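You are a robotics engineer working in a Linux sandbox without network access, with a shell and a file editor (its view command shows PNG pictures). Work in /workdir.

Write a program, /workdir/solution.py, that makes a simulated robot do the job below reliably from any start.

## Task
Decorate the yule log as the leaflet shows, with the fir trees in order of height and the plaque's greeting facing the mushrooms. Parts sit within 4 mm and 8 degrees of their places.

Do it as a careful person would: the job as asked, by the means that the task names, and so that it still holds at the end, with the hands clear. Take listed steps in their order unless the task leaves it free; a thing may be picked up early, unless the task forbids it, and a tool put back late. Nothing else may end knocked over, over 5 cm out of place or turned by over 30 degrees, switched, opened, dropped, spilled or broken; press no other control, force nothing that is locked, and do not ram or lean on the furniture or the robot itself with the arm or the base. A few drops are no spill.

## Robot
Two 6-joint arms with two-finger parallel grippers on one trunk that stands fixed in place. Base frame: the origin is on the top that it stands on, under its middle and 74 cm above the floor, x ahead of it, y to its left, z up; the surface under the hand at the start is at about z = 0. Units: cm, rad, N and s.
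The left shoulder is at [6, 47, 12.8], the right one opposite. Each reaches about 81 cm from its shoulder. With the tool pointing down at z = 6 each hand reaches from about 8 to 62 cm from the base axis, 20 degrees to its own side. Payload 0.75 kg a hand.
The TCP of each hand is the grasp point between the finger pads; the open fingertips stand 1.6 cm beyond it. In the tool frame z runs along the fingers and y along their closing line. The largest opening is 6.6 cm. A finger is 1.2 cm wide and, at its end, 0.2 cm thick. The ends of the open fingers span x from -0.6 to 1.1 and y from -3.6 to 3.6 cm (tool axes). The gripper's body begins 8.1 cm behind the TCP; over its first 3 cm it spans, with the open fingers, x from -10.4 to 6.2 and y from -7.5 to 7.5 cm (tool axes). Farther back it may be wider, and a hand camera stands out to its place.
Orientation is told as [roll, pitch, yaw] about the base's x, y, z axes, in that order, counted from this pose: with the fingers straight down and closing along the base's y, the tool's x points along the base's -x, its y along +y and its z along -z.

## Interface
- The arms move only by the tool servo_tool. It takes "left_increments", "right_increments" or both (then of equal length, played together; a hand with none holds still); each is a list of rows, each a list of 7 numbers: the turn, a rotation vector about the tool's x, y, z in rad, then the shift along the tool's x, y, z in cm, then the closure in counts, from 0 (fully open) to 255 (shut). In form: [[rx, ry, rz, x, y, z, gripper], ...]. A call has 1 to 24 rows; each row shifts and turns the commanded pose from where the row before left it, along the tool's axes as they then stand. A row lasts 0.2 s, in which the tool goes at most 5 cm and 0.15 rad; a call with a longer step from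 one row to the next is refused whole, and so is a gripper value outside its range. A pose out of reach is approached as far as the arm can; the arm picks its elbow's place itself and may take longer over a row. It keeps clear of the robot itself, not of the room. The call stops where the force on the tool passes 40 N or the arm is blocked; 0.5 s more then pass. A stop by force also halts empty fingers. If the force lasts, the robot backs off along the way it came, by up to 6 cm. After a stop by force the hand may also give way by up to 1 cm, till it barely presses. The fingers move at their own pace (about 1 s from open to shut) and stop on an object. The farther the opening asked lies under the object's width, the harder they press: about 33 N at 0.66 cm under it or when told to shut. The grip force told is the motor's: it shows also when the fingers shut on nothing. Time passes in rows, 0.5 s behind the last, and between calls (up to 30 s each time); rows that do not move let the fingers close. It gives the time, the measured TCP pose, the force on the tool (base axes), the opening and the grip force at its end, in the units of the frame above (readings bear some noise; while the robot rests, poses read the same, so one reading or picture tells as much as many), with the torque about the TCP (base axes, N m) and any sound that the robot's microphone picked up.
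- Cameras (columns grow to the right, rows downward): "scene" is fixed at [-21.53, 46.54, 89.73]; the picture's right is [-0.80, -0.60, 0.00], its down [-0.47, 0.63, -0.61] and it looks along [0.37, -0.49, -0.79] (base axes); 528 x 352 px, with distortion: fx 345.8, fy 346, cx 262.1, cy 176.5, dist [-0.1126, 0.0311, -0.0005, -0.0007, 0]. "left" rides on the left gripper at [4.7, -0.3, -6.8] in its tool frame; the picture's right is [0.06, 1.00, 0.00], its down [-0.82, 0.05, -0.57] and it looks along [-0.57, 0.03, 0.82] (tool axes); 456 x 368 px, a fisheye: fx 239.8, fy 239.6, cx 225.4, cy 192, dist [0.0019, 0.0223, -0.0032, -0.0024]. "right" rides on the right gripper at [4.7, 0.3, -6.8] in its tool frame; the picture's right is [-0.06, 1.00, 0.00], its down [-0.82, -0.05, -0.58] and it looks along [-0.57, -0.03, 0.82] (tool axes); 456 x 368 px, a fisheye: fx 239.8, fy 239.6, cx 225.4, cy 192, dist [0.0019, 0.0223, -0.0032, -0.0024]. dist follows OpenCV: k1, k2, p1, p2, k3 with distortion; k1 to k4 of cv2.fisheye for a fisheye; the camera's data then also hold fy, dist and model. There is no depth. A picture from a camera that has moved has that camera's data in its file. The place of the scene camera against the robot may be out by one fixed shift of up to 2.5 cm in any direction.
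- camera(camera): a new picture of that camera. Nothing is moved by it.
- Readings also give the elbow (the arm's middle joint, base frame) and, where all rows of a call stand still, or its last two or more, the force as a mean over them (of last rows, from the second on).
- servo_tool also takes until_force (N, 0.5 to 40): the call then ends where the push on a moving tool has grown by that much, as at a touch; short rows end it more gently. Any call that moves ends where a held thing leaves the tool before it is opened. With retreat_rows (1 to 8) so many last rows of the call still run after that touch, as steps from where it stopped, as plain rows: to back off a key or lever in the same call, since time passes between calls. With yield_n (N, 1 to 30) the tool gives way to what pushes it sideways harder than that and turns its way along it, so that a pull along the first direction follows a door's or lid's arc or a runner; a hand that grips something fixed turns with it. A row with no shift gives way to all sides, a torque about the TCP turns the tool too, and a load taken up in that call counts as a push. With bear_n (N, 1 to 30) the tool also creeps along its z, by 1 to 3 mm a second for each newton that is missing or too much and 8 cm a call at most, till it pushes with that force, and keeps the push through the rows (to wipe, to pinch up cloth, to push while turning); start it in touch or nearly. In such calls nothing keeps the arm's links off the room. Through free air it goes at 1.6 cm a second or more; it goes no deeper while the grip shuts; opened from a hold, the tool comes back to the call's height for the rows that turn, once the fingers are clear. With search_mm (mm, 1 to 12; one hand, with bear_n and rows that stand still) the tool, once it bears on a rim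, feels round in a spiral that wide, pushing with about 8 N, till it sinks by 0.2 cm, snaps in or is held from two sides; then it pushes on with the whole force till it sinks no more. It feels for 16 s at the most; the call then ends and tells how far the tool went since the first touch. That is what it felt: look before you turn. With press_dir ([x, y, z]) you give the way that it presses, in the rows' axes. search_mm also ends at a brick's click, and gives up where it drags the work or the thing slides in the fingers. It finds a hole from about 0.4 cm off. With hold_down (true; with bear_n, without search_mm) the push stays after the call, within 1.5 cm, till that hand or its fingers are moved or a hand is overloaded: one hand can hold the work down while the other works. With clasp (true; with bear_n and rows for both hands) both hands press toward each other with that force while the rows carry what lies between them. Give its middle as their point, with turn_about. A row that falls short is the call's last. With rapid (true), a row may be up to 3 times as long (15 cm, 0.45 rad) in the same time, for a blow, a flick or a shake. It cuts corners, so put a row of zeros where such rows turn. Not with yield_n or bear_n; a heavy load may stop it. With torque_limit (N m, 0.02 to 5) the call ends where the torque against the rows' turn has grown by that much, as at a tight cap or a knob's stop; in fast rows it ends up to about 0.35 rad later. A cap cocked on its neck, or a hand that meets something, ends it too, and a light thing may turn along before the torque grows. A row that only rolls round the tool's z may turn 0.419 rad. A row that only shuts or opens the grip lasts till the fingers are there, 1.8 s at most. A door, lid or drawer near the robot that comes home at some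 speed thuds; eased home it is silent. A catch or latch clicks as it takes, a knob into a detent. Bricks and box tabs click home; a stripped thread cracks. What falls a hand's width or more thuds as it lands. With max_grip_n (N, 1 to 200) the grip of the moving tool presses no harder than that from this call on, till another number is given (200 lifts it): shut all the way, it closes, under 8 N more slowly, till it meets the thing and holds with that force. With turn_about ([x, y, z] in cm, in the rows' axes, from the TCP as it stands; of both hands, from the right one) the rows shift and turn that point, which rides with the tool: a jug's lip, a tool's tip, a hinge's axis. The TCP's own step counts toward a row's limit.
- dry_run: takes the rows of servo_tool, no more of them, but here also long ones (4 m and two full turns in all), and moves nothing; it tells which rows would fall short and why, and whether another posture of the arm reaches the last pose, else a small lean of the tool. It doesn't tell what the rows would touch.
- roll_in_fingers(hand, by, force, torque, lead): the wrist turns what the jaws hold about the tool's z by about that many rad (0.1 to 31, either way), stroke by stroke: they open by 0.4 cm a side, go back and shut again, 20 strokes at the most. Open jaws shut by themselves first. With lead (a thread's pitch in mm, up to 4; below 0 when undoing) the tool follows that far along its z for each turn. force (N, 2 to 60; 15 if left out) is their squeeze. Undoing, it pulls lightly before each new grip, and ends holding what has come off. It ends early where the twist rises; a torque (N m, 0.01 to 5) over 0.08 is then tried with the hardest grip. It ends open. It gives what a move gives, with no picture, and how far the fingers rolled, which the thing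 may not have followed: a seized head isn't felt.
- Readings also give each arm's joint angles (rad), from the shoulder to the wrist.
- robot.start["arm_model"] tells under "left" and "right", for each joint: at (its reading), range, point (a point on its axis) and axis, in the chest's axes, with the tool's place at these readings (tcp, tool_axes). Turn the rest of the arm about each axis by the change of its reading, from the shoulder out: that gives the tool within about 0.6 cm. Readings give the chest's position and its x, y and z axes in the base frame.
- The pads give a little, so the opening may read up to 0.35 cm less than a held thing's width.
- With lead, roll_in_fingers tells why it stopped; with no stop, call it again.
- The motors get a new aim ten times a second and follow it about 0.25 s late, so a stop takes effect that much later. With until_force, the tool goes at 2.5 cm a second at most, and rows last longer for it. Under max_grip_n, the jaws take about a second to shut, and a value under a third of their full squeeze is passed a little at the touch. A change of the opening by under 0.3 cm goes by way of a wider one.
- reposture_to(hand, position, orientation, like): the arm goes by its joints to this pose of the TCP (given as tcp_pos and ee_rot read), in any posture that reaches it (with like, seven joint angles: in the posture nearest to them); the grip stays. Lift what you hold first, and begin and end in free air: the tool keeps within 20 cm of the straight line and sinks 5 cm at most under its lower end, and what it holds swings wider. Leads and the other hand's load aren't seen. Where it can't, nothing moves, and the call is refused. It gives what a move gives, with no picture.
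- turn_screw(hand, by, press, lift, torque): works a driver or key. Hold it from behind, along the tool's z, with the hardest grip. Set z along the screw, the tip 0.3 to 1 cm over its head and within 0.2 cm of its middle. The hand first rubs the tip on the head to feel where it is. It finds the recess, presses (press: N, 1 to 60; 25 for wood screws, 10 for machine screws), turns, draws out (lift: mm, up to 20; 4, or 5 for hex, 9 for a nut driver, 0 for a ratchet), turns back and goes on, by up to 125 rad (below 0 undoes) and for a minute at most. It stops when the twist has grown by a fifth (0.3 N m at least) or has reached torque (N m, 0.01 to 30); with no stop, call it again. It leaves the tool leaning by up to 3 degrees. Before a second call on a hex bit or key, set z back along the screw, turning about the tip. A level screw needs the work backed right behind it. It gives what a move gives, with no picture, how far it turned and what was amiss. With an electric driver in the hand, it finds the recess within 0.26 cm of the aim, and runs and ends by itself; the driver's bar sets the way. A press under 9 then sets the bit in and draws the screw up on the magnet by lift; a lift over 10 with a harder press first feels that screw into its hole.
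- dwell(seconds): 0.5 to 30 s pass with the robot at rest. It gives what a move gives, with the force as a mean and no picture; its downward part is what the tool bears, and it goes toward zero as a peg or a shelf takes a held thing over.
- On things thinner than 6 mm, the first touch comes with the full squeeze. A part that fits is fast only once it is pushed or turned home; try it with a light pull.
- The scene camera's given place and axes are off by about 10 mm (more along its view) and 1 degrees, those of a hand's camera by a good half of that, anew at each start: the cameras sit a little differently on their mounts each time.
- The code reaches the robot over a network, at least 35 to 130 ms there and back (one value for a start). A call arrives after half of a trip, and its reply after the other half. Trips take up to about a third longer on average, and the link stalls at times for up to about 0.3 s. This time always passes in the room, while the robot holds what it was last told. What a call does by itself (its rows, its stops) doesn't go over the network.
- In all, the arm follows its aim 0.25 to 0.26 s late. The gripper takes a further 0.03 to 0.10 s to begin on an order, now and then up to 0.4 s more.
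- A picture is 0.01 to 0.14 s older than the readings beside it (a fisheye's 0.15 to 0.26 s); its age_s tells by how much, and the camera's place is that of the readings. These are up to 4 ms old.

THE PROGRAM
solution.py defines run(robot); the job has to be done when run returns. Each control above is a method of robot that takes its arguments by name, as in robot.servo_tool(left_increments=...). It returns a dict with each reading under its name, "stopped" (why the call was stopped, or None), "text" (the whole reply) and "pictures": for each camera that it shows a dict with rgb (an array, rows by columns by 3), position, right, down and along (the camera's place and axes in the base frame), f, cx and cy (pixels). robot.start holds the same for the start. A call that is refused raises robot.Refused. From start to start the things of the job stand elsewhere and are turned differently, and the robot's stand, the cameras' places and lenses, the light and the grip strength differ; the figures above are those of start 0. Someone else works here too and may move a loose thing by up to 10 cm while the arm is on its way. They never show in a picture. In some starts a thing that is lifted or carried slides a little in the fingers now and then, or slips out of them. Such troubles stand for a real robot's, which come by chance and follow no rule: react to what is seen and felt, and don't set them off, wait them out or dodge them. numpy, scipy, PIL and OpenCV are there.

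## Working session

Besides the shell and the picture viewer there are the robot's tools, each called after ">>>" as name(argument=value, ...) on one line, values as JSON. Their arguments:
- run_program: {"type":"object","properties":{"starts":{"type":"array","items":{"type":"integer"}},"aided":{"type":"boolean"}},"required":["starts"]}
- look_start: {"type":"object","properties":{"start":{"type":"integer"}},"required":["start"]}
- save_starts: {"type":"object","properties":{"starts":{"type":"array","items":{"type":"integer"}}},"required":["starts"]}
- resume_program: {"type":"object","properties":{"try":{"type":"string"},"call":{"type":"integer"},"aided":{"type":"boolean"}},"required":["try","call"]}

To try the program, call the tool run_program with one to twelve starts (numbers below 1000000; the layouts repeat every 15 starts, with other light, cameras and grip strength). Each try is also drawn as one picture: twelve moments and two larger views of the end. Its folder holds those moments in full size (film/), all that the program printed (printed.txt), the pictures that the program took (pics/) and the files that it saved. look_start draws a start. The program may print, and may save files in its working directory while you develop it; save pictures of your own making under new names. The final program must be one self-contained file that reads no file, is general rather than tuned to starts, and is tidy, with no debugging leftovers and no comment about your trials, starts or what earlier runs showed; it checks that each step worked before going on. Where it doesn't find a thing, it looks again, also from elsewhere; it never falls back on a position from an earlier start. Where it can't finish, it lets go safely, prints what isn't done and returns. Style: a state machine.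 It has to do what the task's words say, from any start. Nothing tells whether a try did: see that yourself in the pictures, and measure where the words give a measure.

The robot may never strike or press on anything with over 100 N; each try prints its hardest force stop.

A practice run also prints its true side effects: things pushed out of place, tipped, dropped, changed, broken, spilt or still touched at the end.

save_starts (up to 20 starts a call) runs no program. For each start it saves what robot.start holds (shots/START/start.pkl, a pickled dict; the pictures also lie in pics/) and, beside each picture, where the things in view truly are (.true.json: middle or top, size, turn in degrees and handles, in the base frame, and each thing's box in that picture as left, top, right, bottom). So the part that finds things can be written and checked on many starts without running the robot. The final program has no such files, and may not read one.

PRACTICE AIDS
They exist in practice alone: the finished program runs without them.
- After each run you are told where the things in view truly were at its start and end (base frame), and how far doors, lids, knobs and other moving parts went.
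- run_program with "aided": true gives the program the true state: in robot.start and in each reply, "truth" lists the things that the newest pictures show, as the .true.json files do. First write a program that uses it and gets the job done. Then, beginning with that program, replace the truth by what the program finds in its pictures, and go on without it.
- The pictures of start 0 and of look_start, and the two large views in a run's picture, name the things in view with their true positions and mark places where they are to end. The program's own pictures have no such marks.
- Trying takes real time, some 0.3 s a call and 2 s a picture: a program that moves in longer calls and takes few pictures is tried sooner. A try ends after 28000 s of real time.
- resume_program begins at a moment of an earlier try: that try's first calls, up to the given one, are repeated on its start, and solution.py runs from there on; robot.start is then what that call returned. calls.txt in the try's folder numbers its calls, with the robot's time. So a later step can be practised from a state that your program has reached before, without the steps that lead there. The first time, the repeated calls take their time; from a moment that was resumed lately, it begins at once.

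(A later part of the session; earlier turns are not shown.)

>>> run_program(starts=[7,21,24,27,29,44,45,46,47,48,49,50], aided=true)

```text
start 7: the program ran to its end; ended at 930 s after 435 calls; force stops 0; side effects: none; picture: runs/019_start7/film.png
truly, at the start (base frame, cm): chocolate end plate middle [17.7, 37.2, 4.6], turned -93.0 degrees; chocolate end plate middle [17.4, 31.7, 4.6], turned -93.0 degrees; greeting plaque middle [17.1, 26.2, 2.7], turned -3.0 degrees; tall fir tree middle [20.2, -31.2, 4.8], turned 104.0 degrees; medium fir tree middle [21.8, -37.6, 4.3], turned 104.0 degrees; small fir tree middle [18.6, -24.8, 3.9], turned 104.0 degrees; mushroom stem middle [-0.5, 20.9, 1.7], turned 126.0 degrees; mushroom cap middle [4.1, -17.2, 0.9], turned 68.0 degrees; mushroom stem middle [9.0, 27.8, 1.7], turned 121.0 degrees; mushroom cap middle [10.9, -32.7, 0.9], turned 52.0 degrees; mushroom stem middle [9.1, 21.5, 1.7], turned 118.0 degrees; mushroom cap middle [2.4, -34.3, 0.9], turned 88.0 degrees; yule log leaflet middle [36.2, -8.0, 14.5], turned -88.0 degrees; yule log middle [16.5, -2.2, 3.8], turned -90.0 degrees; tree block middle [20.2, -31.2, 1.5], turned -76.0 degrees; chocolate rack middle [17.4, 31.7, 0.9], turned -93.0 degrees
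truly, at the end (base frame, cm): chocolate end plate middle [19.1, 10.6, 4.8], turned 90.0 degrees; chocolate end plate middle [19.0, -15.1, 4.8], turned -90.0 degrees; greeting plaque middle [19.1, -9.5, 8.5], turned -90.0 degrees; tall fir tree middle [19.1, 7.0, 9.4], turned -90.0 degrees; medium fir tree middle [19.1, 1.9, 8.9], turned 74.0 degrees; small fir tree middle [19.1, -2.6, 8.5], turned 90.0 degrees; mushroom stem middle [11.5, 6.3, 2.5], turned 171.0 degrees; mushroom cap middle [11.5, 6.4, 4.3], turned 7.0 degrees; mushroom stem middle [11.2, 0.3, 2.5], turned 152.0 degrees; mushroom cap middle [11.2, 0.4, 4.3], turned -52.0 degrees; mushroom stem middle [11.5, -10.7, 2.5], turned 58.0 degrees; mushroom cap middle [11.5, -10.6, 4.3], turned -137.0 degrees; tree block middle [20.1, -31.1, 1.5], turned -76.0 degrees; chocolate rack middle [17.4, 31.8, 0.9], turned -93.0 degrees; yule log leaflet middle [36.2, -8.0, 14.5], turned -88.0 degrees; yule log middle [16.5, -2.3, 3.8], turned -90.0 degrees
The yule log is decorated.

start 21: the program ran to its end; ended at 1006 s after 480 calls; force stops 0; side effects: none; picture: runs/019_start21/film.png
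truly, at the start (base frame, cm): chocolate end plate middle [29.2, 37.7, 4.6], turned -59.0 degrees; chocolate end plate middle [32.0, 33.0, 4.6], turned -59.0 degrees; greeting plaque middle [34.8, 28.2, 2.7], turned 31.0 degrees; tall fir tree middle [20.0, -31.4, 4.8], turned 83.0 degrees; medium fir tree middle [19.2, -38.0, 4.3], turned 83.0 degrees; small fir tree middle [20.8, -24.9, 3.9], turned 83.0 degrees; mushroom stem middle [17.8, 29.9, 1.7], turned 65.0 degrees; mushroom cap middle [3.6, -13.4, 0.9], turned 72.0 degrees; mushroom stem middle [0.9, 32.1, 1.7], turned 96.0 degrees; mushroom cap middle [5.9, -23.8, 0.9], turned 127.0 degrees; mushroom stem middle [1.9, 20.0, 1.7], turned 119.0 degrees; mushroom cap middle [-0.3, -31.3, 0.9], turned 122.0 degrees; yule log leaflet middle [32.9, 0.5, 14.5], turned -90.0 degrees; yule log middle [16.5, 2.8, 3.8], turned -90.0 degrees; chocolate rack middle [32.0, 33.0, 0.9], turned -59.0 degrees; tree block middle [20.0, -31.4, 1.5], turned -97.0 degrees
truly, at the end (base frame, cm): chocolate end plate middle [19.0, 15.7, 4.8], turned -90.0 degrees; chocolate end plate middle [19.0, -9.9, 4.8], turned 90.0 degrees; greeting plaque middle [19.0, -4.2, 8.5], turned -90.0 degrees; tall fir tree middle [19.1, 12.2, 9.4], turned -120.0 degrees; medium fir tree middle [19.1, 7.1, 8.9], turned -90.0 degrees; small fir tree middle [19.1, 2.6, 8.5], turned 74.0 degrees; mushroom stem middle [11.2, 5.4, 2.5], turned 111.0 degrees; mushroom cap middle [11.5, -5.4, 4.3], turned -4.0 degrees; mushroom stem middle [11.5, 11.4, 2.5], turned 6.0 degrees; mushroom cap middle [11.2, 5.5, 4.3], turned 36.0 degrees; mushroom stem middle [11.5, -5.5, 2.5], turned -150.0 degrees; mushroom cap middle [11.5, 11.5, 4.3], turned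 -103.0 degrees; tree block middle [20.1, -31.3, 1.5], turned -97.0 degrees; chocolate rack middle [31.9, 33.1, 0.9], turned -59.0 degrees; yule log middle [16.5, 2.9, 3.8], turned -90.0 degrees; yule log leaflet middle [32.9, 0.5, 14.5], turned -90.0 degrees
The yule log is decorated.

start 24: the program ran to its end; ended at 956 s after 461 calls; force stops 0; side effects: none; picture: runs/019_start24/film.png
truly, at the start (base frame, cm): chocolate end plate middle [28.7, 30.8, 4.6], turned -69.0 degrees; chocolate end plate middle [30.6, 25.6, 4.6], turned -69.0 degrees; greeting plaque middle [32.6, 20.5, 2.7], turned 21.0 degrees; tall fir tree middle [21.7, -31.7, 4.8], turned 92.0 degrees; medium fir tree middle [21.9, -38.2, 4.3], turned 92.0 degrees; small fir tree middle [21.5, -25.1, 3.9], turned 92.0 degrees; mushroom stem middle [0.3, 32.1, 1.7], turned 94.0 degrees; mushroom cap middle [2.0, -19.2, 0.9], turned 87.0 degrees; mushroom stem middle [15.7, 23.4, 1.7], turned 85.0 degrees; mushroom cap middle [10.3, -33.0, 0.9], turned 121.0 degrees; mushroom stem middle [3.0, 19.6, 1.7], turned 96.0 degrees; mushroom cap middle [0.4, -29.8, 0.9], turned 112.0 degrees; yule log leaflet middle [34.3, -9.8, 14.5], turned -87.0 degrees; yule log middle [16.5, -2.2, 3.8], turned -90.0 degrees; tree block middle [21.7, -31.7, 1.5], turned -88.0 degrees; chocolate rack middle [30.6, 25.6, 0.9], turned -69.0 degrees
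truly, at the end (base frame, cm): chocolate end plate middle [19.1, 10.5, 4.8], turned -90.0 degrees; chocolate end plate middle [19.1, -15.2, 4.8], turned 90.0 degrees; greeting plaque middle [19.1, -9.5, 8.5], turned -90.0 degrees; tall fir tree middle [19.1, 6.9, 9.4], turned -90.0 degrees; medium fir tree middle [19.1, 1.9, 8.9], turned -90.0 degrees; small fir tree middle [19.1, -2.6, 8.5], turned -166.0 degrees; mushroom stem middle [11.6, 6.2, 2.5], turned 19.0 degrees; mushroom cap middle [11.6, 6.2, 4.3], turned 42.0 degrees; mushroom stem middle [11.3, 0.2, 2.5], turned 115.0 degrees; mushroom cap middle [11.6, -10.7, 4.3], turned -135.0 degrees; mushroom stem middle [11.6, -10.8, 2.5], turned 5.0 degrees; mushroom cap middle [11.3, 0.2, 4.3], turned 7.0 degrees; tree block middle [21.6, -31.8, 1.5], turned -88.0 degrees; chocolate rack middle [30.7, 25.5, 0.9], turned -69.0 degrees; yule log leaflet middle [34.3, -9.8, 14.5], turned -87.0 degrees; yule log middle [16.5, -2.3, 3.8], turned -90.0 degrees
The yule log is decorated.

start 27: the program ran to its end; ended at 1009 s after 476 calls; force stops 0; side effects: none; picture: runs/019_start27/film.png
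truly, at the start (base frame, cm): chocolate end plate middle [20.5, 30.8, 4.6], turned -111.0 degrees; chocolate end plate middle [18.6, 25.6, 4.6], turned -111.0 degrees; greeting plaque middle [16.7, 20.5, 2.7], turned -21.0 degrees; tall fir tree middle [22.9, -35.9, 4.8], turned 83.0 degrees; medium fir tree middle [22.1, -42.5, 4.3], turned 83.0 degrees; small fir tree middle [23.7, -29.4, 3.9], turned 83.0 degrees; mushroom stem middle [0.9, 32.6, 1.7], turned 66.0 degrees; mushroom cap middle [4.2, -19.8, 0.9], turned 72.0 degrees; mushroom stem middle [1.0, 19.4, 1.7], turned 99.0 degrees; mushroom cap middle [3.1, -33.2, 0.9], turned 76.0 degrees; mushroom stem middle [-0.4, 13.7, 1.7], turned 115.0 degrees; mushroom cap middle [11.6, -35.9, 0.9], turned 96.0 degrees; yule log leaflet middle [35.6, 3.3, 14.5], turned -86.0 degrees; yule log middle [16.5, -2.2, 3.8], turned -90.0 degrees; tree block middle [22.9, -35.9, 1.5], turned -97.0 degrees; chocolate rack middle [18.6, 25.6, 0.9], turned -111.0 degrees
truly, at the end (base frame, cm): chocolate end plate middle [19.1, 10.5, 4.8], turned -90.0 degrees; chocolate end plate middle [19.0, -15.2, 4.8], turned 90.0 degrees; greeting plaque middle [19.1, -9.5, 8.5], turned -90.0 degrees; tall fir tree middle [19.1, 6.9, 9.4], turned -89.0 degrees; medium fir tree middle [19.1, 1.8, 8.9], turned -45.0 degrees; small fir tree middle [19.1, -2.6, 8.5], turned -135.0 degrees; mushroom cap middle [11.6, 6.2, 4.3], turned -18.0 degrees; mushroom stem middle [11.6, -10.9, 2.5], turned -6.0 degrees; mushroom cap middle [11.2, 0.3, 4.3], turned -29.0 degrees; mushroom stem middle [11.2, 0.2, 2.5], turned -139.0 degrees; mushroom cap middle [11.7, -10.9, 4.3], turned -114.0 degrees; tree block middle [22.9, -36.1, 1.5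], turned -97.0 degrees; chocolate rack middle [18.6, 25.8, 0.9], turned -110.0 degrees; yule log leaflet middle [35.6, 3.3, 14.5], turned -86.0 degrees; yule log middle [16.5, -2.3, 3.8], turned -90.0 degrees
The yule log is decorated.

start 29: the program ran to its end; ended at 1000 s after 472 calls; force stops 0; side effects: none; picture: runs/019_start29/film.png
truly, at the start (base frame, cm): chocolate end plate middle [22.6, 33.0, 4.6], turned -58.0 degrees; chocolate end plate middle [25.6, 28.4, 4.6], turned -58.0 degrees; greeting plaque middle [28.5, 23.7, 2.7], turned 32.0 degrees; tall fir tree middle [23.1, -32.2, 4.8], turned 91.0 degrees; medium fir tree middle [23.3, -38.8, 4.3], turned 91.0 degrees; small fir tree middle [22.9, -25.6, 3.9], turned 91.0 degrees; mushroom stem middle [0.6, 22.7, 1.7], turned 83.0 degrees; mushroom cap middle [2.5, -16.4, 0.9], turned 88.0 degrees; mushroom stem middle [7.5, 27.8, 1.7], turned 115.0 degrees; mushroom cap middle [9.8, -22.9, 0.9], turned 53.0 degrees; mushroom stem middle [11.1, 20.4, 1.7], turned 96.0 degrees; mushroom cap middle [14.4, -31.6, 0.9], turned 59.0 degrees; yule log leaflet middle [36.2, -4.6, 14.5], turned -88.0 degrees; yule log middle [16.5, -2.2, 3.8], turned -90.0 degrees; chocolate rack middle [25.6, 28.4, 0.9], turned -58.0 degrees; tree block middle [23.1, -32.2, 1.5], turned -89.0 degrees
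truly, at the end (base frame, cm): chocolate end plate middle [19.0, -15.2, 4.8], turned 90.0 degrees; chocolate end plate middle [19.0, 10.5, 4.8], turned -90.0 degrees; greeting plaque middle [19.1, -9.6, 8.5], turned -90.0 degrees; tall fir tree middle [19.0, 7.0, 9.4], turned -90.0 degrees; medium fir tree middle [19.1, 1.8, 8.9], turned 75.0 degrees; small fir tree middle [19.1, -2.6, 8.5], turned 90.0 degrees; mushroom stem middle [11.6, -10.8, 2.5], turned 129.0 degrees; mushroom cap middle [11.2, 0.3, 4.3], turned -16.0 degrees; mushroom stem middle [11.2, 0.2, 2.5], turned -153.0 degrees; mushroom cap middle [11.5, 6.2, 4.3], turned -37.0 degrees; mushroom cap middle [11.6, -10.8, 4.3], turned -150.0 degrees; tree block middle [22.9, -32.3, 1.5], turned -88.0 degrees; chocolate rack middle [25.6, 28.4, 0.9], turned -58.0 degrees; yule log leaflet middle [36.2, -4.6, 14.5], turned -88.0 degrees; yule log middle [16.5, -2.4, 3.8], turned -90.0 degrees
The yule log is decorated.

start 44: the program ran to its end; ended at 1074 s after 519 calls; force stops 0; side effects: none; picture: runs/019_start44/film.png
truly, at the start (base frame, cm): chocolate end plate middle [22.6, 33.1, 4.6], turned -58.0 degrees; chocolate end plate middle [25.6, 28.4, 4.6], turned -58.0 degrees; greeting plaque middle [28.5, 23.7, 2.7], turned 32.0 degrees; tall fir tree middle [23.1, -32.2, 4.8], turned 92.0 degrees; medium fir tree middle [23.3, -38.8, 4.3], turned 92.0 degrees; small fir tree middle [22.9, -25.6, 3.9], turned 92.0 degrees; mushroom stem middle [0.6, 22.7, 1.7], turned 83.0 degrees; mushroom cap middle [2.6, -16.4, 0.9], turned 88.0 degrees; mushroom stem middle [7.5, 27.8, 1.7], turned 115.0 degrees; mushroom cap middle [9.8, -22.9, 0.9], turned 53.0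 degrees; mushroom stem middle [11.1, 20.4, 1.7], turned 96.0 degrees; mushroom cap middle [14.4, -31.6, 0.9], turned 59.0 degrees; yule log leaflet middle [36.2, -4.6, 14.5], turned -88.0 degrees; yule log middle [16.5, -2.2, 3.8], turned -90.0 degrees; chocolate rack middle [25.6, 28.4, 0.9], turned -58.0 degrees; tree block middle [23.1, -32.2, 1.5], turned -88.0 degrees
truly, at the end (base frame, cm): chocolate end plate middle [19.0, -15.1, 4.8], turned 90.0 degrees; chocolate end plate middle [19.1, 10.6, 4.8], turned -90.0 degrees; greeting plaque middle [19.1, -9.4, 8.5], turned -90.0 degrees; tall fir tree middle [19.1, 7.0, 9.4], turned -89.0 degrees; medium fir tree middle [19.1, 1.9, 8.9], turned -60.0 degrees; small fir tree middle [19.0, -2.6, 8.5], turned 90.0 degrees; mushroom stem middle [11.5, -10.8, 2.5], turned -141.0 degrees; mushroom cap middle [11.2, 0.3, 4.3], turned -16.0 degrees; mushroom stem middle [11.2, 0.2, 2.5], turned -153.0 degrees; mushroom cap middle [11.6, 6.3, 4.3], turned -20.0 degrees; mushroom cap middle [11.6, -10.8, 4.3], turned -148.0 degrees; tree block middle [22.7, -32.5, 1.5], turned -87.0 degrees; chocolate rack middle [25.5, 28.5, 0.9], turned -57.0 degrees; yule log leaflet middle [36.2, -4.6, 14.5], turned -88.0 degrees; yule log middle [16.5, -2.3, 3.8], turned -90.0 degrees
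fetch medium fir tree the tree is not where it was
fetch medium fir tree the tree is not where it was
The yule log is decorated.

start 45: the program ran to its end; ended at 1108 s after 521 calls; force stops 0; side effects: none; picture: runs/019_start45/film.png
truly, at the start (base frame, cm): chocolate end plate middle [20.1, 35.7, 4.6], turned -55.0 degrees; chocolate end plate middle [23.2, 31.1, 4.6], turned -55.0 degrees; greeting plaque middle [26.3, 26.6, 2.7], turned 35.0 degrees; tall fir tree middle [26.6, -35.3, 4.8], turned 81.0 degrees; medium fir tree middle [25.6, -41.9, 4.3], turned 81.0 degrees; small fir tree middle [27.6, -28.8, 3.9], turned 81.0 degrees; mushroom stem middle [0.4, 20.5, 1.7], turned 91.0 degrees; mushroom cap middle [3.6, -23.5, 0.9], turned 105.0 degrees; mushroom stem middle [11.6, 25.3, 1.7], turned 114.0 degrees; mushroom cap middle [16.9, -22.5, 0.9], turned 101.0 degrees; mushroom stem middle [2.6, 16.5, 1.7], turned 102.0 degrees; mushroom cap middle [2.9, -34.5, 0.9], turned 72.0 degrees; yule log leaflet middle [34.6, -2.1, 14.5], turned -90.0 degrees; tree block middle [26.6, -35.3, 1.5], turned -99.0 degrees; yule log middle [16.5, -2.2, 3.8], turned -90.0 degrees; chocolate rack middle [23.2, 31.1, 0.9], turned -55.0 degrees
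truly, at the end (base frame, cm): chocolate end plate middle [19.1, -15.1, 4.8], turned -90.0 degrees; chocolate end plate middle [19.0, 10.6, 4.8], turned -90.0 degrees; greeting plaque middle [19.1, -9.5, 8.5], turned -90.0 degrees; tall fir tree middle [19.1, 7.1, 9.4], turned -89.0 degrees; medium fir tree middle [19.1, 1.9, 8.9], turned 75.0 degrees; small fir tree middle [19.1, -2.5, 8.5], turned 61.0 degrees; mushroom cap middle [11.6, -10.6, 4.3], turned 56.0 degrees; mushroom stem middle [11.3, 0.3, 2.5], turned 160.0 degrees; mushroom cap middle [11.6, 6.4, 4.3], turned 10.0 degrees; mushroom stem middle [11.6, -10.7, 2.5], turned -2.0 degrees; mushroom cap middle [11.2, 0.4, 4.3], turned -33.0 degrees; tree block middle [26.4, -35.4, 1.5], turned -99.0 degrees; chocolate rack middle [23.3, 31.1, 0.9], turned -55.0 degrees; yule log leaflet middle [34.6, -2.1, 14.5], turned -90.0 degrees; yule log middle [16.5, -2.2, 3.8], turned -90.0 degrees
carry right cap the log is not where it was
fetch right cap the cap is not where it was
The yule log is decorated.

start 46: the program ran to its end; ended at 952 s after 457 calls; force stops 0; side effects: none; picture: runs/019_start46/film.png
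truly, at the start (base frame, cm): chocolate end plate middle [27.1, 35.0, 4.6], turned -76.0 degrees; chocolate end plate middle [28.5, 29.7, 4.6], turned -76.0 degrees; greeting plaque middle [29.8, 24.3, 2.7], turned 14.0 degrees; tall fir tree middle [28.0, -36.1, 4.8], turned 114.0 degrees; medium fir tree middle [30.7, -42.1, 4.3], turned 114.0 degrees; small fir tree middle [25.3, -30.1, 3.9], turned 114.0 degrees; mushroom stem middle [18.8, 32.4, 1.7], turned 119.0 degrees; mushroom cap middle [22.5, -22.3, 0.9], turned 91.0 degrees; mushroom stem middle [0.7, 27.3, 1.7], turned 123.0 degrees; mushroom cap middle [10.8, -23.7, 0.9], turned 91.0 degrees; mushroom stem middle [16.9, 19.1, 1.7], turned 90.0 degrees; mushroom cap middle [11.2, -32.2, 0.9], turned 112.0 degrees; yule log leaflet middle [35.2, -2.6, 14.5], turned -90.0 degrees; yule log middle [16.5, -2.2, 3.8], turned -90.0 degrees; tree block middle [28.0, -36.1, 1.5], turned -66.0 degrees; chocolate rack middle [28.5, 29.7, 0.9], turned -76.0 degrees
truly, at the end (base frame, cm): chocolate end plate middle [19.1, 10.6, 4.8], turned -90.0 degrees; chocolate end plate middle [19.1, -15.1, 4.8], turned 90.0 degrees; greeting plaque middle [19.1, -9.5, 8.5], turned -90.0 degrees; tall fir tree middle [19.1, 7.1, 9.4], turned -90.0 degrees; medium fir tree middle [19.1, 2.0, 8.9], turned 120.0 degrees; small fir tree middle [19.1, -2.5, 8.5], turned -72.0 degrees; mushroom stem middle [11.5, -10.7, 2.5], turned 174.0 degrees; mushroom cap middle [11.6, 6.4, 4.3], turned -42.0 degrees; mushroom cap middle [11.2, 0.2, 4.3], turned -59.0 degrees; mushroom stem middle [11.2, 0.2, 2.5], turned 179.0 degrees; mushroom cap middle [11.5, -10.6, 4.3], turned -140.0 degrees; tree block middle [27.7, -36.2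, 1.5], turned -67.0 degrees; chocolate rack middle [28.4, 29.8, 0.9], turned -76.0 degrees; yule log leaflet middle [35.2, -2.6, 14.5], turned -90.0 degrees; yule log middle [16.5, -2.2, 3.8], turned -90.0 degrees
The yule log is decorated.

start 47: the program ran to its end; ended at 702 s after 338 calls; force stops 0; side effects: none; picture: runs/019_start47/film.png
truly, at the start (base frame, cm): chocolate end plate middle [17.2, 30.7, 4.6], turned -84.0 degrees; chocolate end plate middle [17.8, 25.2, 4.6], turned -84.0 degrees; greeting plaque middle [18.5, 19.7, 2.7], turned 6.0 degrees; tall fir tree middle [25.6, -36.2, 4.8], turned 69.0 degrees; medium fir tree middle [23.3, -42.3, 4.3], turned 69.0 degrees; small fir tree middle [27.9, -30.0, 3.9], turned 69.0 degrees; mushroom stem middle [1.1, 22.3, 1.7], turned 116.0 degrees; mushroom cap middle [11.6, -22.5, 0.9], turned 89.0 degrees; mushroom stem middle [4.9, 28.8, 1.7], turned 110.0 degrees; mushroom cap middle [10.1, -31.1, 0.9], turned 109.0 degrees; mushroom stem middle [1.7, 11.7, 1.7], turned 85.0 degrees; mushroom cap middle [4.2, -31.7, 0.9], turned 69.0 degrees; yule log leaflet middle [36.8, 0.6, 14.5], turned -91.0 degrees; yule log middle [16.5, -2.2, 3.8], turned -90.0 degrees; tree block middle [25.6, -36.2, 1.5], turned -111.0 degrees; chocolate rack middle [17.8, 25.2, 0.9], turned -84.0 degrees
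truly, at the end (base frame, cm): chocolate end plate middle [19.0, -15.1, 4.8], turned -90.0 degrees; chocolate end plate middle [19.1, 10.6, 4.8], turned -90.0 degrees; greeting plaque middle [19.1, -9.5, 8.5], turned -90.0 degrees; tall fir tree middle [19.2, 7.1, 9.4], turned -90.0 degrees; medium fir tree middle [19.1, 2.0, 8.9], turned -60.0 degrees; small fir tree middle [19.1, -2.5, 8.5], turned -135.0 degrees; mushroom stem middle [11.5, -10.8, 2.5], turned -111.0 degrees; mushroom cap middle [11.6, -22.5, 0.9], turned 89.0 degrees; mushroom stem middle [11.6, 6.2, 2.5], turned 20.0 degrees; mushroom cap middle [10.1, -31.1, 0.9], turned 109.0 degrees; mushroom stem middle [1.7, 11.7, 1.7], turned 85.0 degrees; mushroom cap middle [4.2, -31.7, 0.9], turned 69.0 degrees; yule log middle [16.5, -2.2, 3.8], turned -90.0 degrees; tree block middle [25.6, -36.2, 1.5], turned -111.0 degrees; yule log leaflet middle [36.8, 0.6, 14.5], turned -91.0 degrees; chocolate rack middle [17.8, 25.2, 0.9], turned -83.0 degrees
choose middle stem no grip brings the middle stem to its place
recover middle stem the left arm cannot reach its goal
recover middle stem the left arm cannot reach its goal
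recover middle stem the left arm cannot reach its goal
recover middle stem the left arm cannot reach its goal
recover middle stem the left arm cannot reach its goal
recover middle stem the left arm cannot reach its goal
recover middle stem the left arm cannot reach its goal
Not done: middle stem, left cap, middle cap, right cap

start 48: the program ran to its end; ended at 951 s after 448 calls; force stops 0; side effects: none; picture: runs/019_start48/film.png
truly, at the start (base frame, cm): chocolate end plate middle [26.2, 36.7, 4.6], turned -69.0 degrees; chocolate end plate middle [28.2, 31.5, 4.6], turned -69.0 degrees; greeting plaque middle [30.2, 26.4, 2.7], turned 21.0 degrees; tall fir tree middle [20.0, -30.9, 4.8], turned 76.0 degrees; medium fir tree middle [18.3, -37.2, 4.3], turned 76.0 degrees; small fir tree middle [21.6, -24.5, 3.9], turned 76.0 degrees; mushroom stem middle [1.2, 30.7, 1.7], turned 54.0 degrees; mushroom cap middle [7.6, -19.1, 0.9], turned 126.0 degrees; mushroom stem middle [13.8, 24.5, 1.7], turned 68.0 degrees; mushroom cap middle [7.4, -26.2, 0.9], turned 77.0 degrees; mushroom stem middle [4.2, 19.5, 1.7], turned 120.0 degrees; mushroom cap middle [-0.1, -30.8, 0.9], turned 75.0 degrees; yule log leaflet middle [35.9, -3.6, 14.5], turned -93.0 degrees; chocolate rack middle [28.2, 31.5, 0.9], turned -69.0 degrees; yule log middle [16.5, 2.8, 3.8], turned -90.0 degrees; tree block middle [20.0, -30.9, 1.5], turned -104.0 degrees
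truly, at the end (base frame, cm): chocolate end plate middle [19.1, 15.5, 4.8], turned -90.0 degrees; chocolate end plate middle [19.0, -10.2, 4.8], turned 90.0 degrees; greeting plaque middle [19.1, -4.6, 8.5], turned -90.0 degrees; tall fir tree middle [19.1, 12.0, 9.4], turned -105.0 degrees; medium fir tree middle [19.1, 6.9, 8.9], turned 15.0 degrees; small fir tree middle [19.1, 2.4, 8.5], turned -151.0 degrees; mushroom cap middle [11.5, 11.2, 4.3], turned -143.0 degrees; mushroom stem middle [11.2, 5.2, 2.5], turned 142.0 degrees; mushroom cap middle [11.2, 5.3, 4.3], turned -72.0 degrees; mushroom stem middle [11.5, -5.8, 2.5], turned -165.0 degrees; mushroom cap middle [11.6, -5.7, 4.3], turned -180.0 degrees; tree block middle [19.9, -30.9, 1.5], turned -105.0 degrees; chocolate rack middle [28.2, 31.6, 0.9], turned -69.0 degrees; yule log middle [16.5, 2.7, 3.8], turned -90.0 degrees; yule log leaflet middle [35.9, -3.6, 14.5], turned -93.0 degrees
The yule log is decorated.

start 49: the program ran to its end; ended at 988 s after 485 calls; force stops 0; side effects: none; picture: runs/019_start49/film.png
truly, at the start (base frame, cm): chocolate end plate middle [18.2, 32.7, 4.6], turned -82.0 degrees; chocolate end plate middle [19.0, 27.3, 4.6], turned -82.0 degrees; greeting plaque middle [19.8, 21.8, 2.7], turned 8.0 degrees; tall fir tree middle [22.5, -34.3, 4.8], turned 80.0 degrees; medium fir tree middle [21.4, -40.8, 4.3], turned 80.0 degrees; small fir tree middle [23.6, -27.8, 3.9], turned 80.0 degrees; mushroom stem middle [9.9, 31.8, 1.7], turned 64.0 degrees; mushroom cap middle [13.7, -23.9, 0.9], turned 108.0 degrees; mushroom stem middle [3.5, 27.3, 1.7], turned 90.0 degrees; mushroom cap middle [4.3, -31.9, 0.9], turned 52.0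 degrees; mushroom stem middle [2.2, 8.0, 1.7], turned 103.0 degrees; mushroom cap middle [11.0, -30.1, 0.9], turned 93.0 degrees; yule log leaflet middle [36.2, 1.4, 14.5], turned -92.0 degrees; yule log middle [16.5, -2.2, 3.8], turned -90.0 degrees; tree block middle [22.5, -34.3, 1.5], turned -100.0 degrees; chocolate rack middle [19.0, 27.3, 0.9], turned -82.0 degrees
truly, at the end (base frame, cm): chocolate end plate middle [19.2, 10.6, 4.8], turned 90.0 degrees; chocolate end plate middle [19.1, -15.1, 4.8], turned 90.0 degrees; greeting plaque middle [19.1, -9.5, 8.5], turned -90.0 degrees; tall fir tree middle [19.2, 7.1, 9.4], turned 30.0 degrees; medium fir tree middle [19.2, 1.9, 8.9], turned 44.0 degrees; small fir tree middle [19.2, -2.6, 8.5], turned 45.0 degrees; mushroom stem middle [11.6, -10.7, 2.5], turned -57.0 degrees; mushroom cap middle [11.6, 6.4, 4.3], turned 3.0 degrees; mushroom stem middle [11.3, 0.2, 2.5], turned 179.0 degrees; mushroom cap middle [11.7, -10.7, 4.3], turned -160.0 degrees; mushroom cap middle [11.2, 0.2, 4.3], turned 62.0 degrees; tree block middle [22.7, -33.7, 1.5], turned -100.0 degrees; chocolate rack middle [19.0, 27.4, 0.9], turned -82.0 degrees; yule log middle [16.6, -2.2, 3.8], turned -90.0 degrees; yule log leaflet middle [36.2, 1.4, 14.5], turned -92.0 degrees
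The yule log is decorated.

start 50: the program ran to its end; ended at 979 s after 464 calls; force stops 0; side effects: none; picture: runs/019_start50/film.png
truly, at the start (base frame, cm): chocolate end plate middle [16.5, 32.6, 4.6], turned -79.0 degrees; chocolate end plate middle [17.6, 27.2, 4.6], turned -79.0 degrees; greeting plaque middle [18.6, 21.8, 2.7], turned 11.0 degrees; tall fir tree middle [25.0, -34.8, 4.8], turned 68.0 degrees; medium fir tree middle [22.5, -40.9, 4.3], turned 68.0 degrees; small fir tree middle [27.5, -28.7, 3.9], turned 68.0 degrees; mushroom stem middle [2.0, 29.9, 1.7], turned 93.0 degrees; mushroom cap middle [14.7, -22.5, 0.9], turned 128.0 degrees; mushroom stem middle [2.8, 25.3, 1.7], turned 99.0 degrees; mushroom cap middle [7.0, -32.2, 0.9], turned 87.0 degrees; mushroom stem middle [4.0, 17.6, 1.7], turned 94.0 degrees; mushroom cap middle [14.1, -35.0, 0.9], turned 99.0 degrees; yule log leaflet middle [34.6, -1.6, 14.5], turned -89.0 degrees; yule log middle [16.5, -2.2, 3.8], turned -90.0 degrees; tree block middle [25.0, -34.8, 1.5], turned -112.0 degrees; chocolate rack middle [17.6, 27.2, 0.9], turned -79.0 degrees
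truly, at the end (base frame, cm): chocolate end plate middle [19.0, -15.1, 4.8], turned -90.0 degrees; chocolate end plate middle [19.1, 10.6, 4.8], turned -90.0 degrees; greeting plaque middle [19.1, -9.5, 8.5], turned -90.0 degrees; tall fir tree middle [19.1, 7.1, 9.4], turned -89.0 degrees; medium fir tree middle [19.0, 2.0, 8.9], turned -74.0 degrees; small fir tree middle [19.1, -2.5, 8.5], turned -180.0 degrees; mushroom stem middle [11.5, 6.3, 2.5], turned -26.0 degrees; mushroom cap middle [11.6, 6.3, 4.3], turned 39.0 degrees; mushroom stem middle [11.2, 0.3, 2.5], turned -154.0 degrees; mushroom cap middle [11.5, -10.7, 4.3], turned -108.0 degrees; mushroom stem middle [11.5, -10.7, 2.5], turned 4.0 degrees; mushroom cap middle [11.2, 0.3, 4.3], turned 55.0 degrees; tree block middle [24.6, -35.0, 1.5], turned -112.0 degrees; chocolate rack middle [17.6, 27.3, 0.9], turned -79.0 degrees; yule log middle [16.5, -2.3, 3.8], turned -90.0 degrees; yule log leaflet middle [34.6, -1.6, 14.5], turned -89.0 degrees
The yule log is decorated.
```

```bash
cd /workdir && wc -l src/*.py && ls runs | tail -20 && cat build.sh
```

```text
   86 src/10_geometry.py
  207 src/15_shapes.py
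  223 src/20_arm.py
   31 src/28_colour.py
  270 src/30_vision.py
  183 src/35_finding.py
  190 src/40_planning.py
  105 src/45_hands.py
  211 src/50_bench.py
  293 src/60_job.py
 1799 total
016_start40
016_start41
016_start42
016_start43
017_start0
017_start1
018_start0
018_start1
019_start21
019_start24
019_start27
019_start29
019_start44
019_start45
019_start46
019_start47
019_start48
019_start49
019_start50
019_start7
#!/bin/sh
# build.sh [extra files]: concatenates src/*.py (and extras) into solution.py and dev/sol.py
cd /workdir; cat src/*.py > dev/sol.py; cat src/*.py "$@" > solution.py
```

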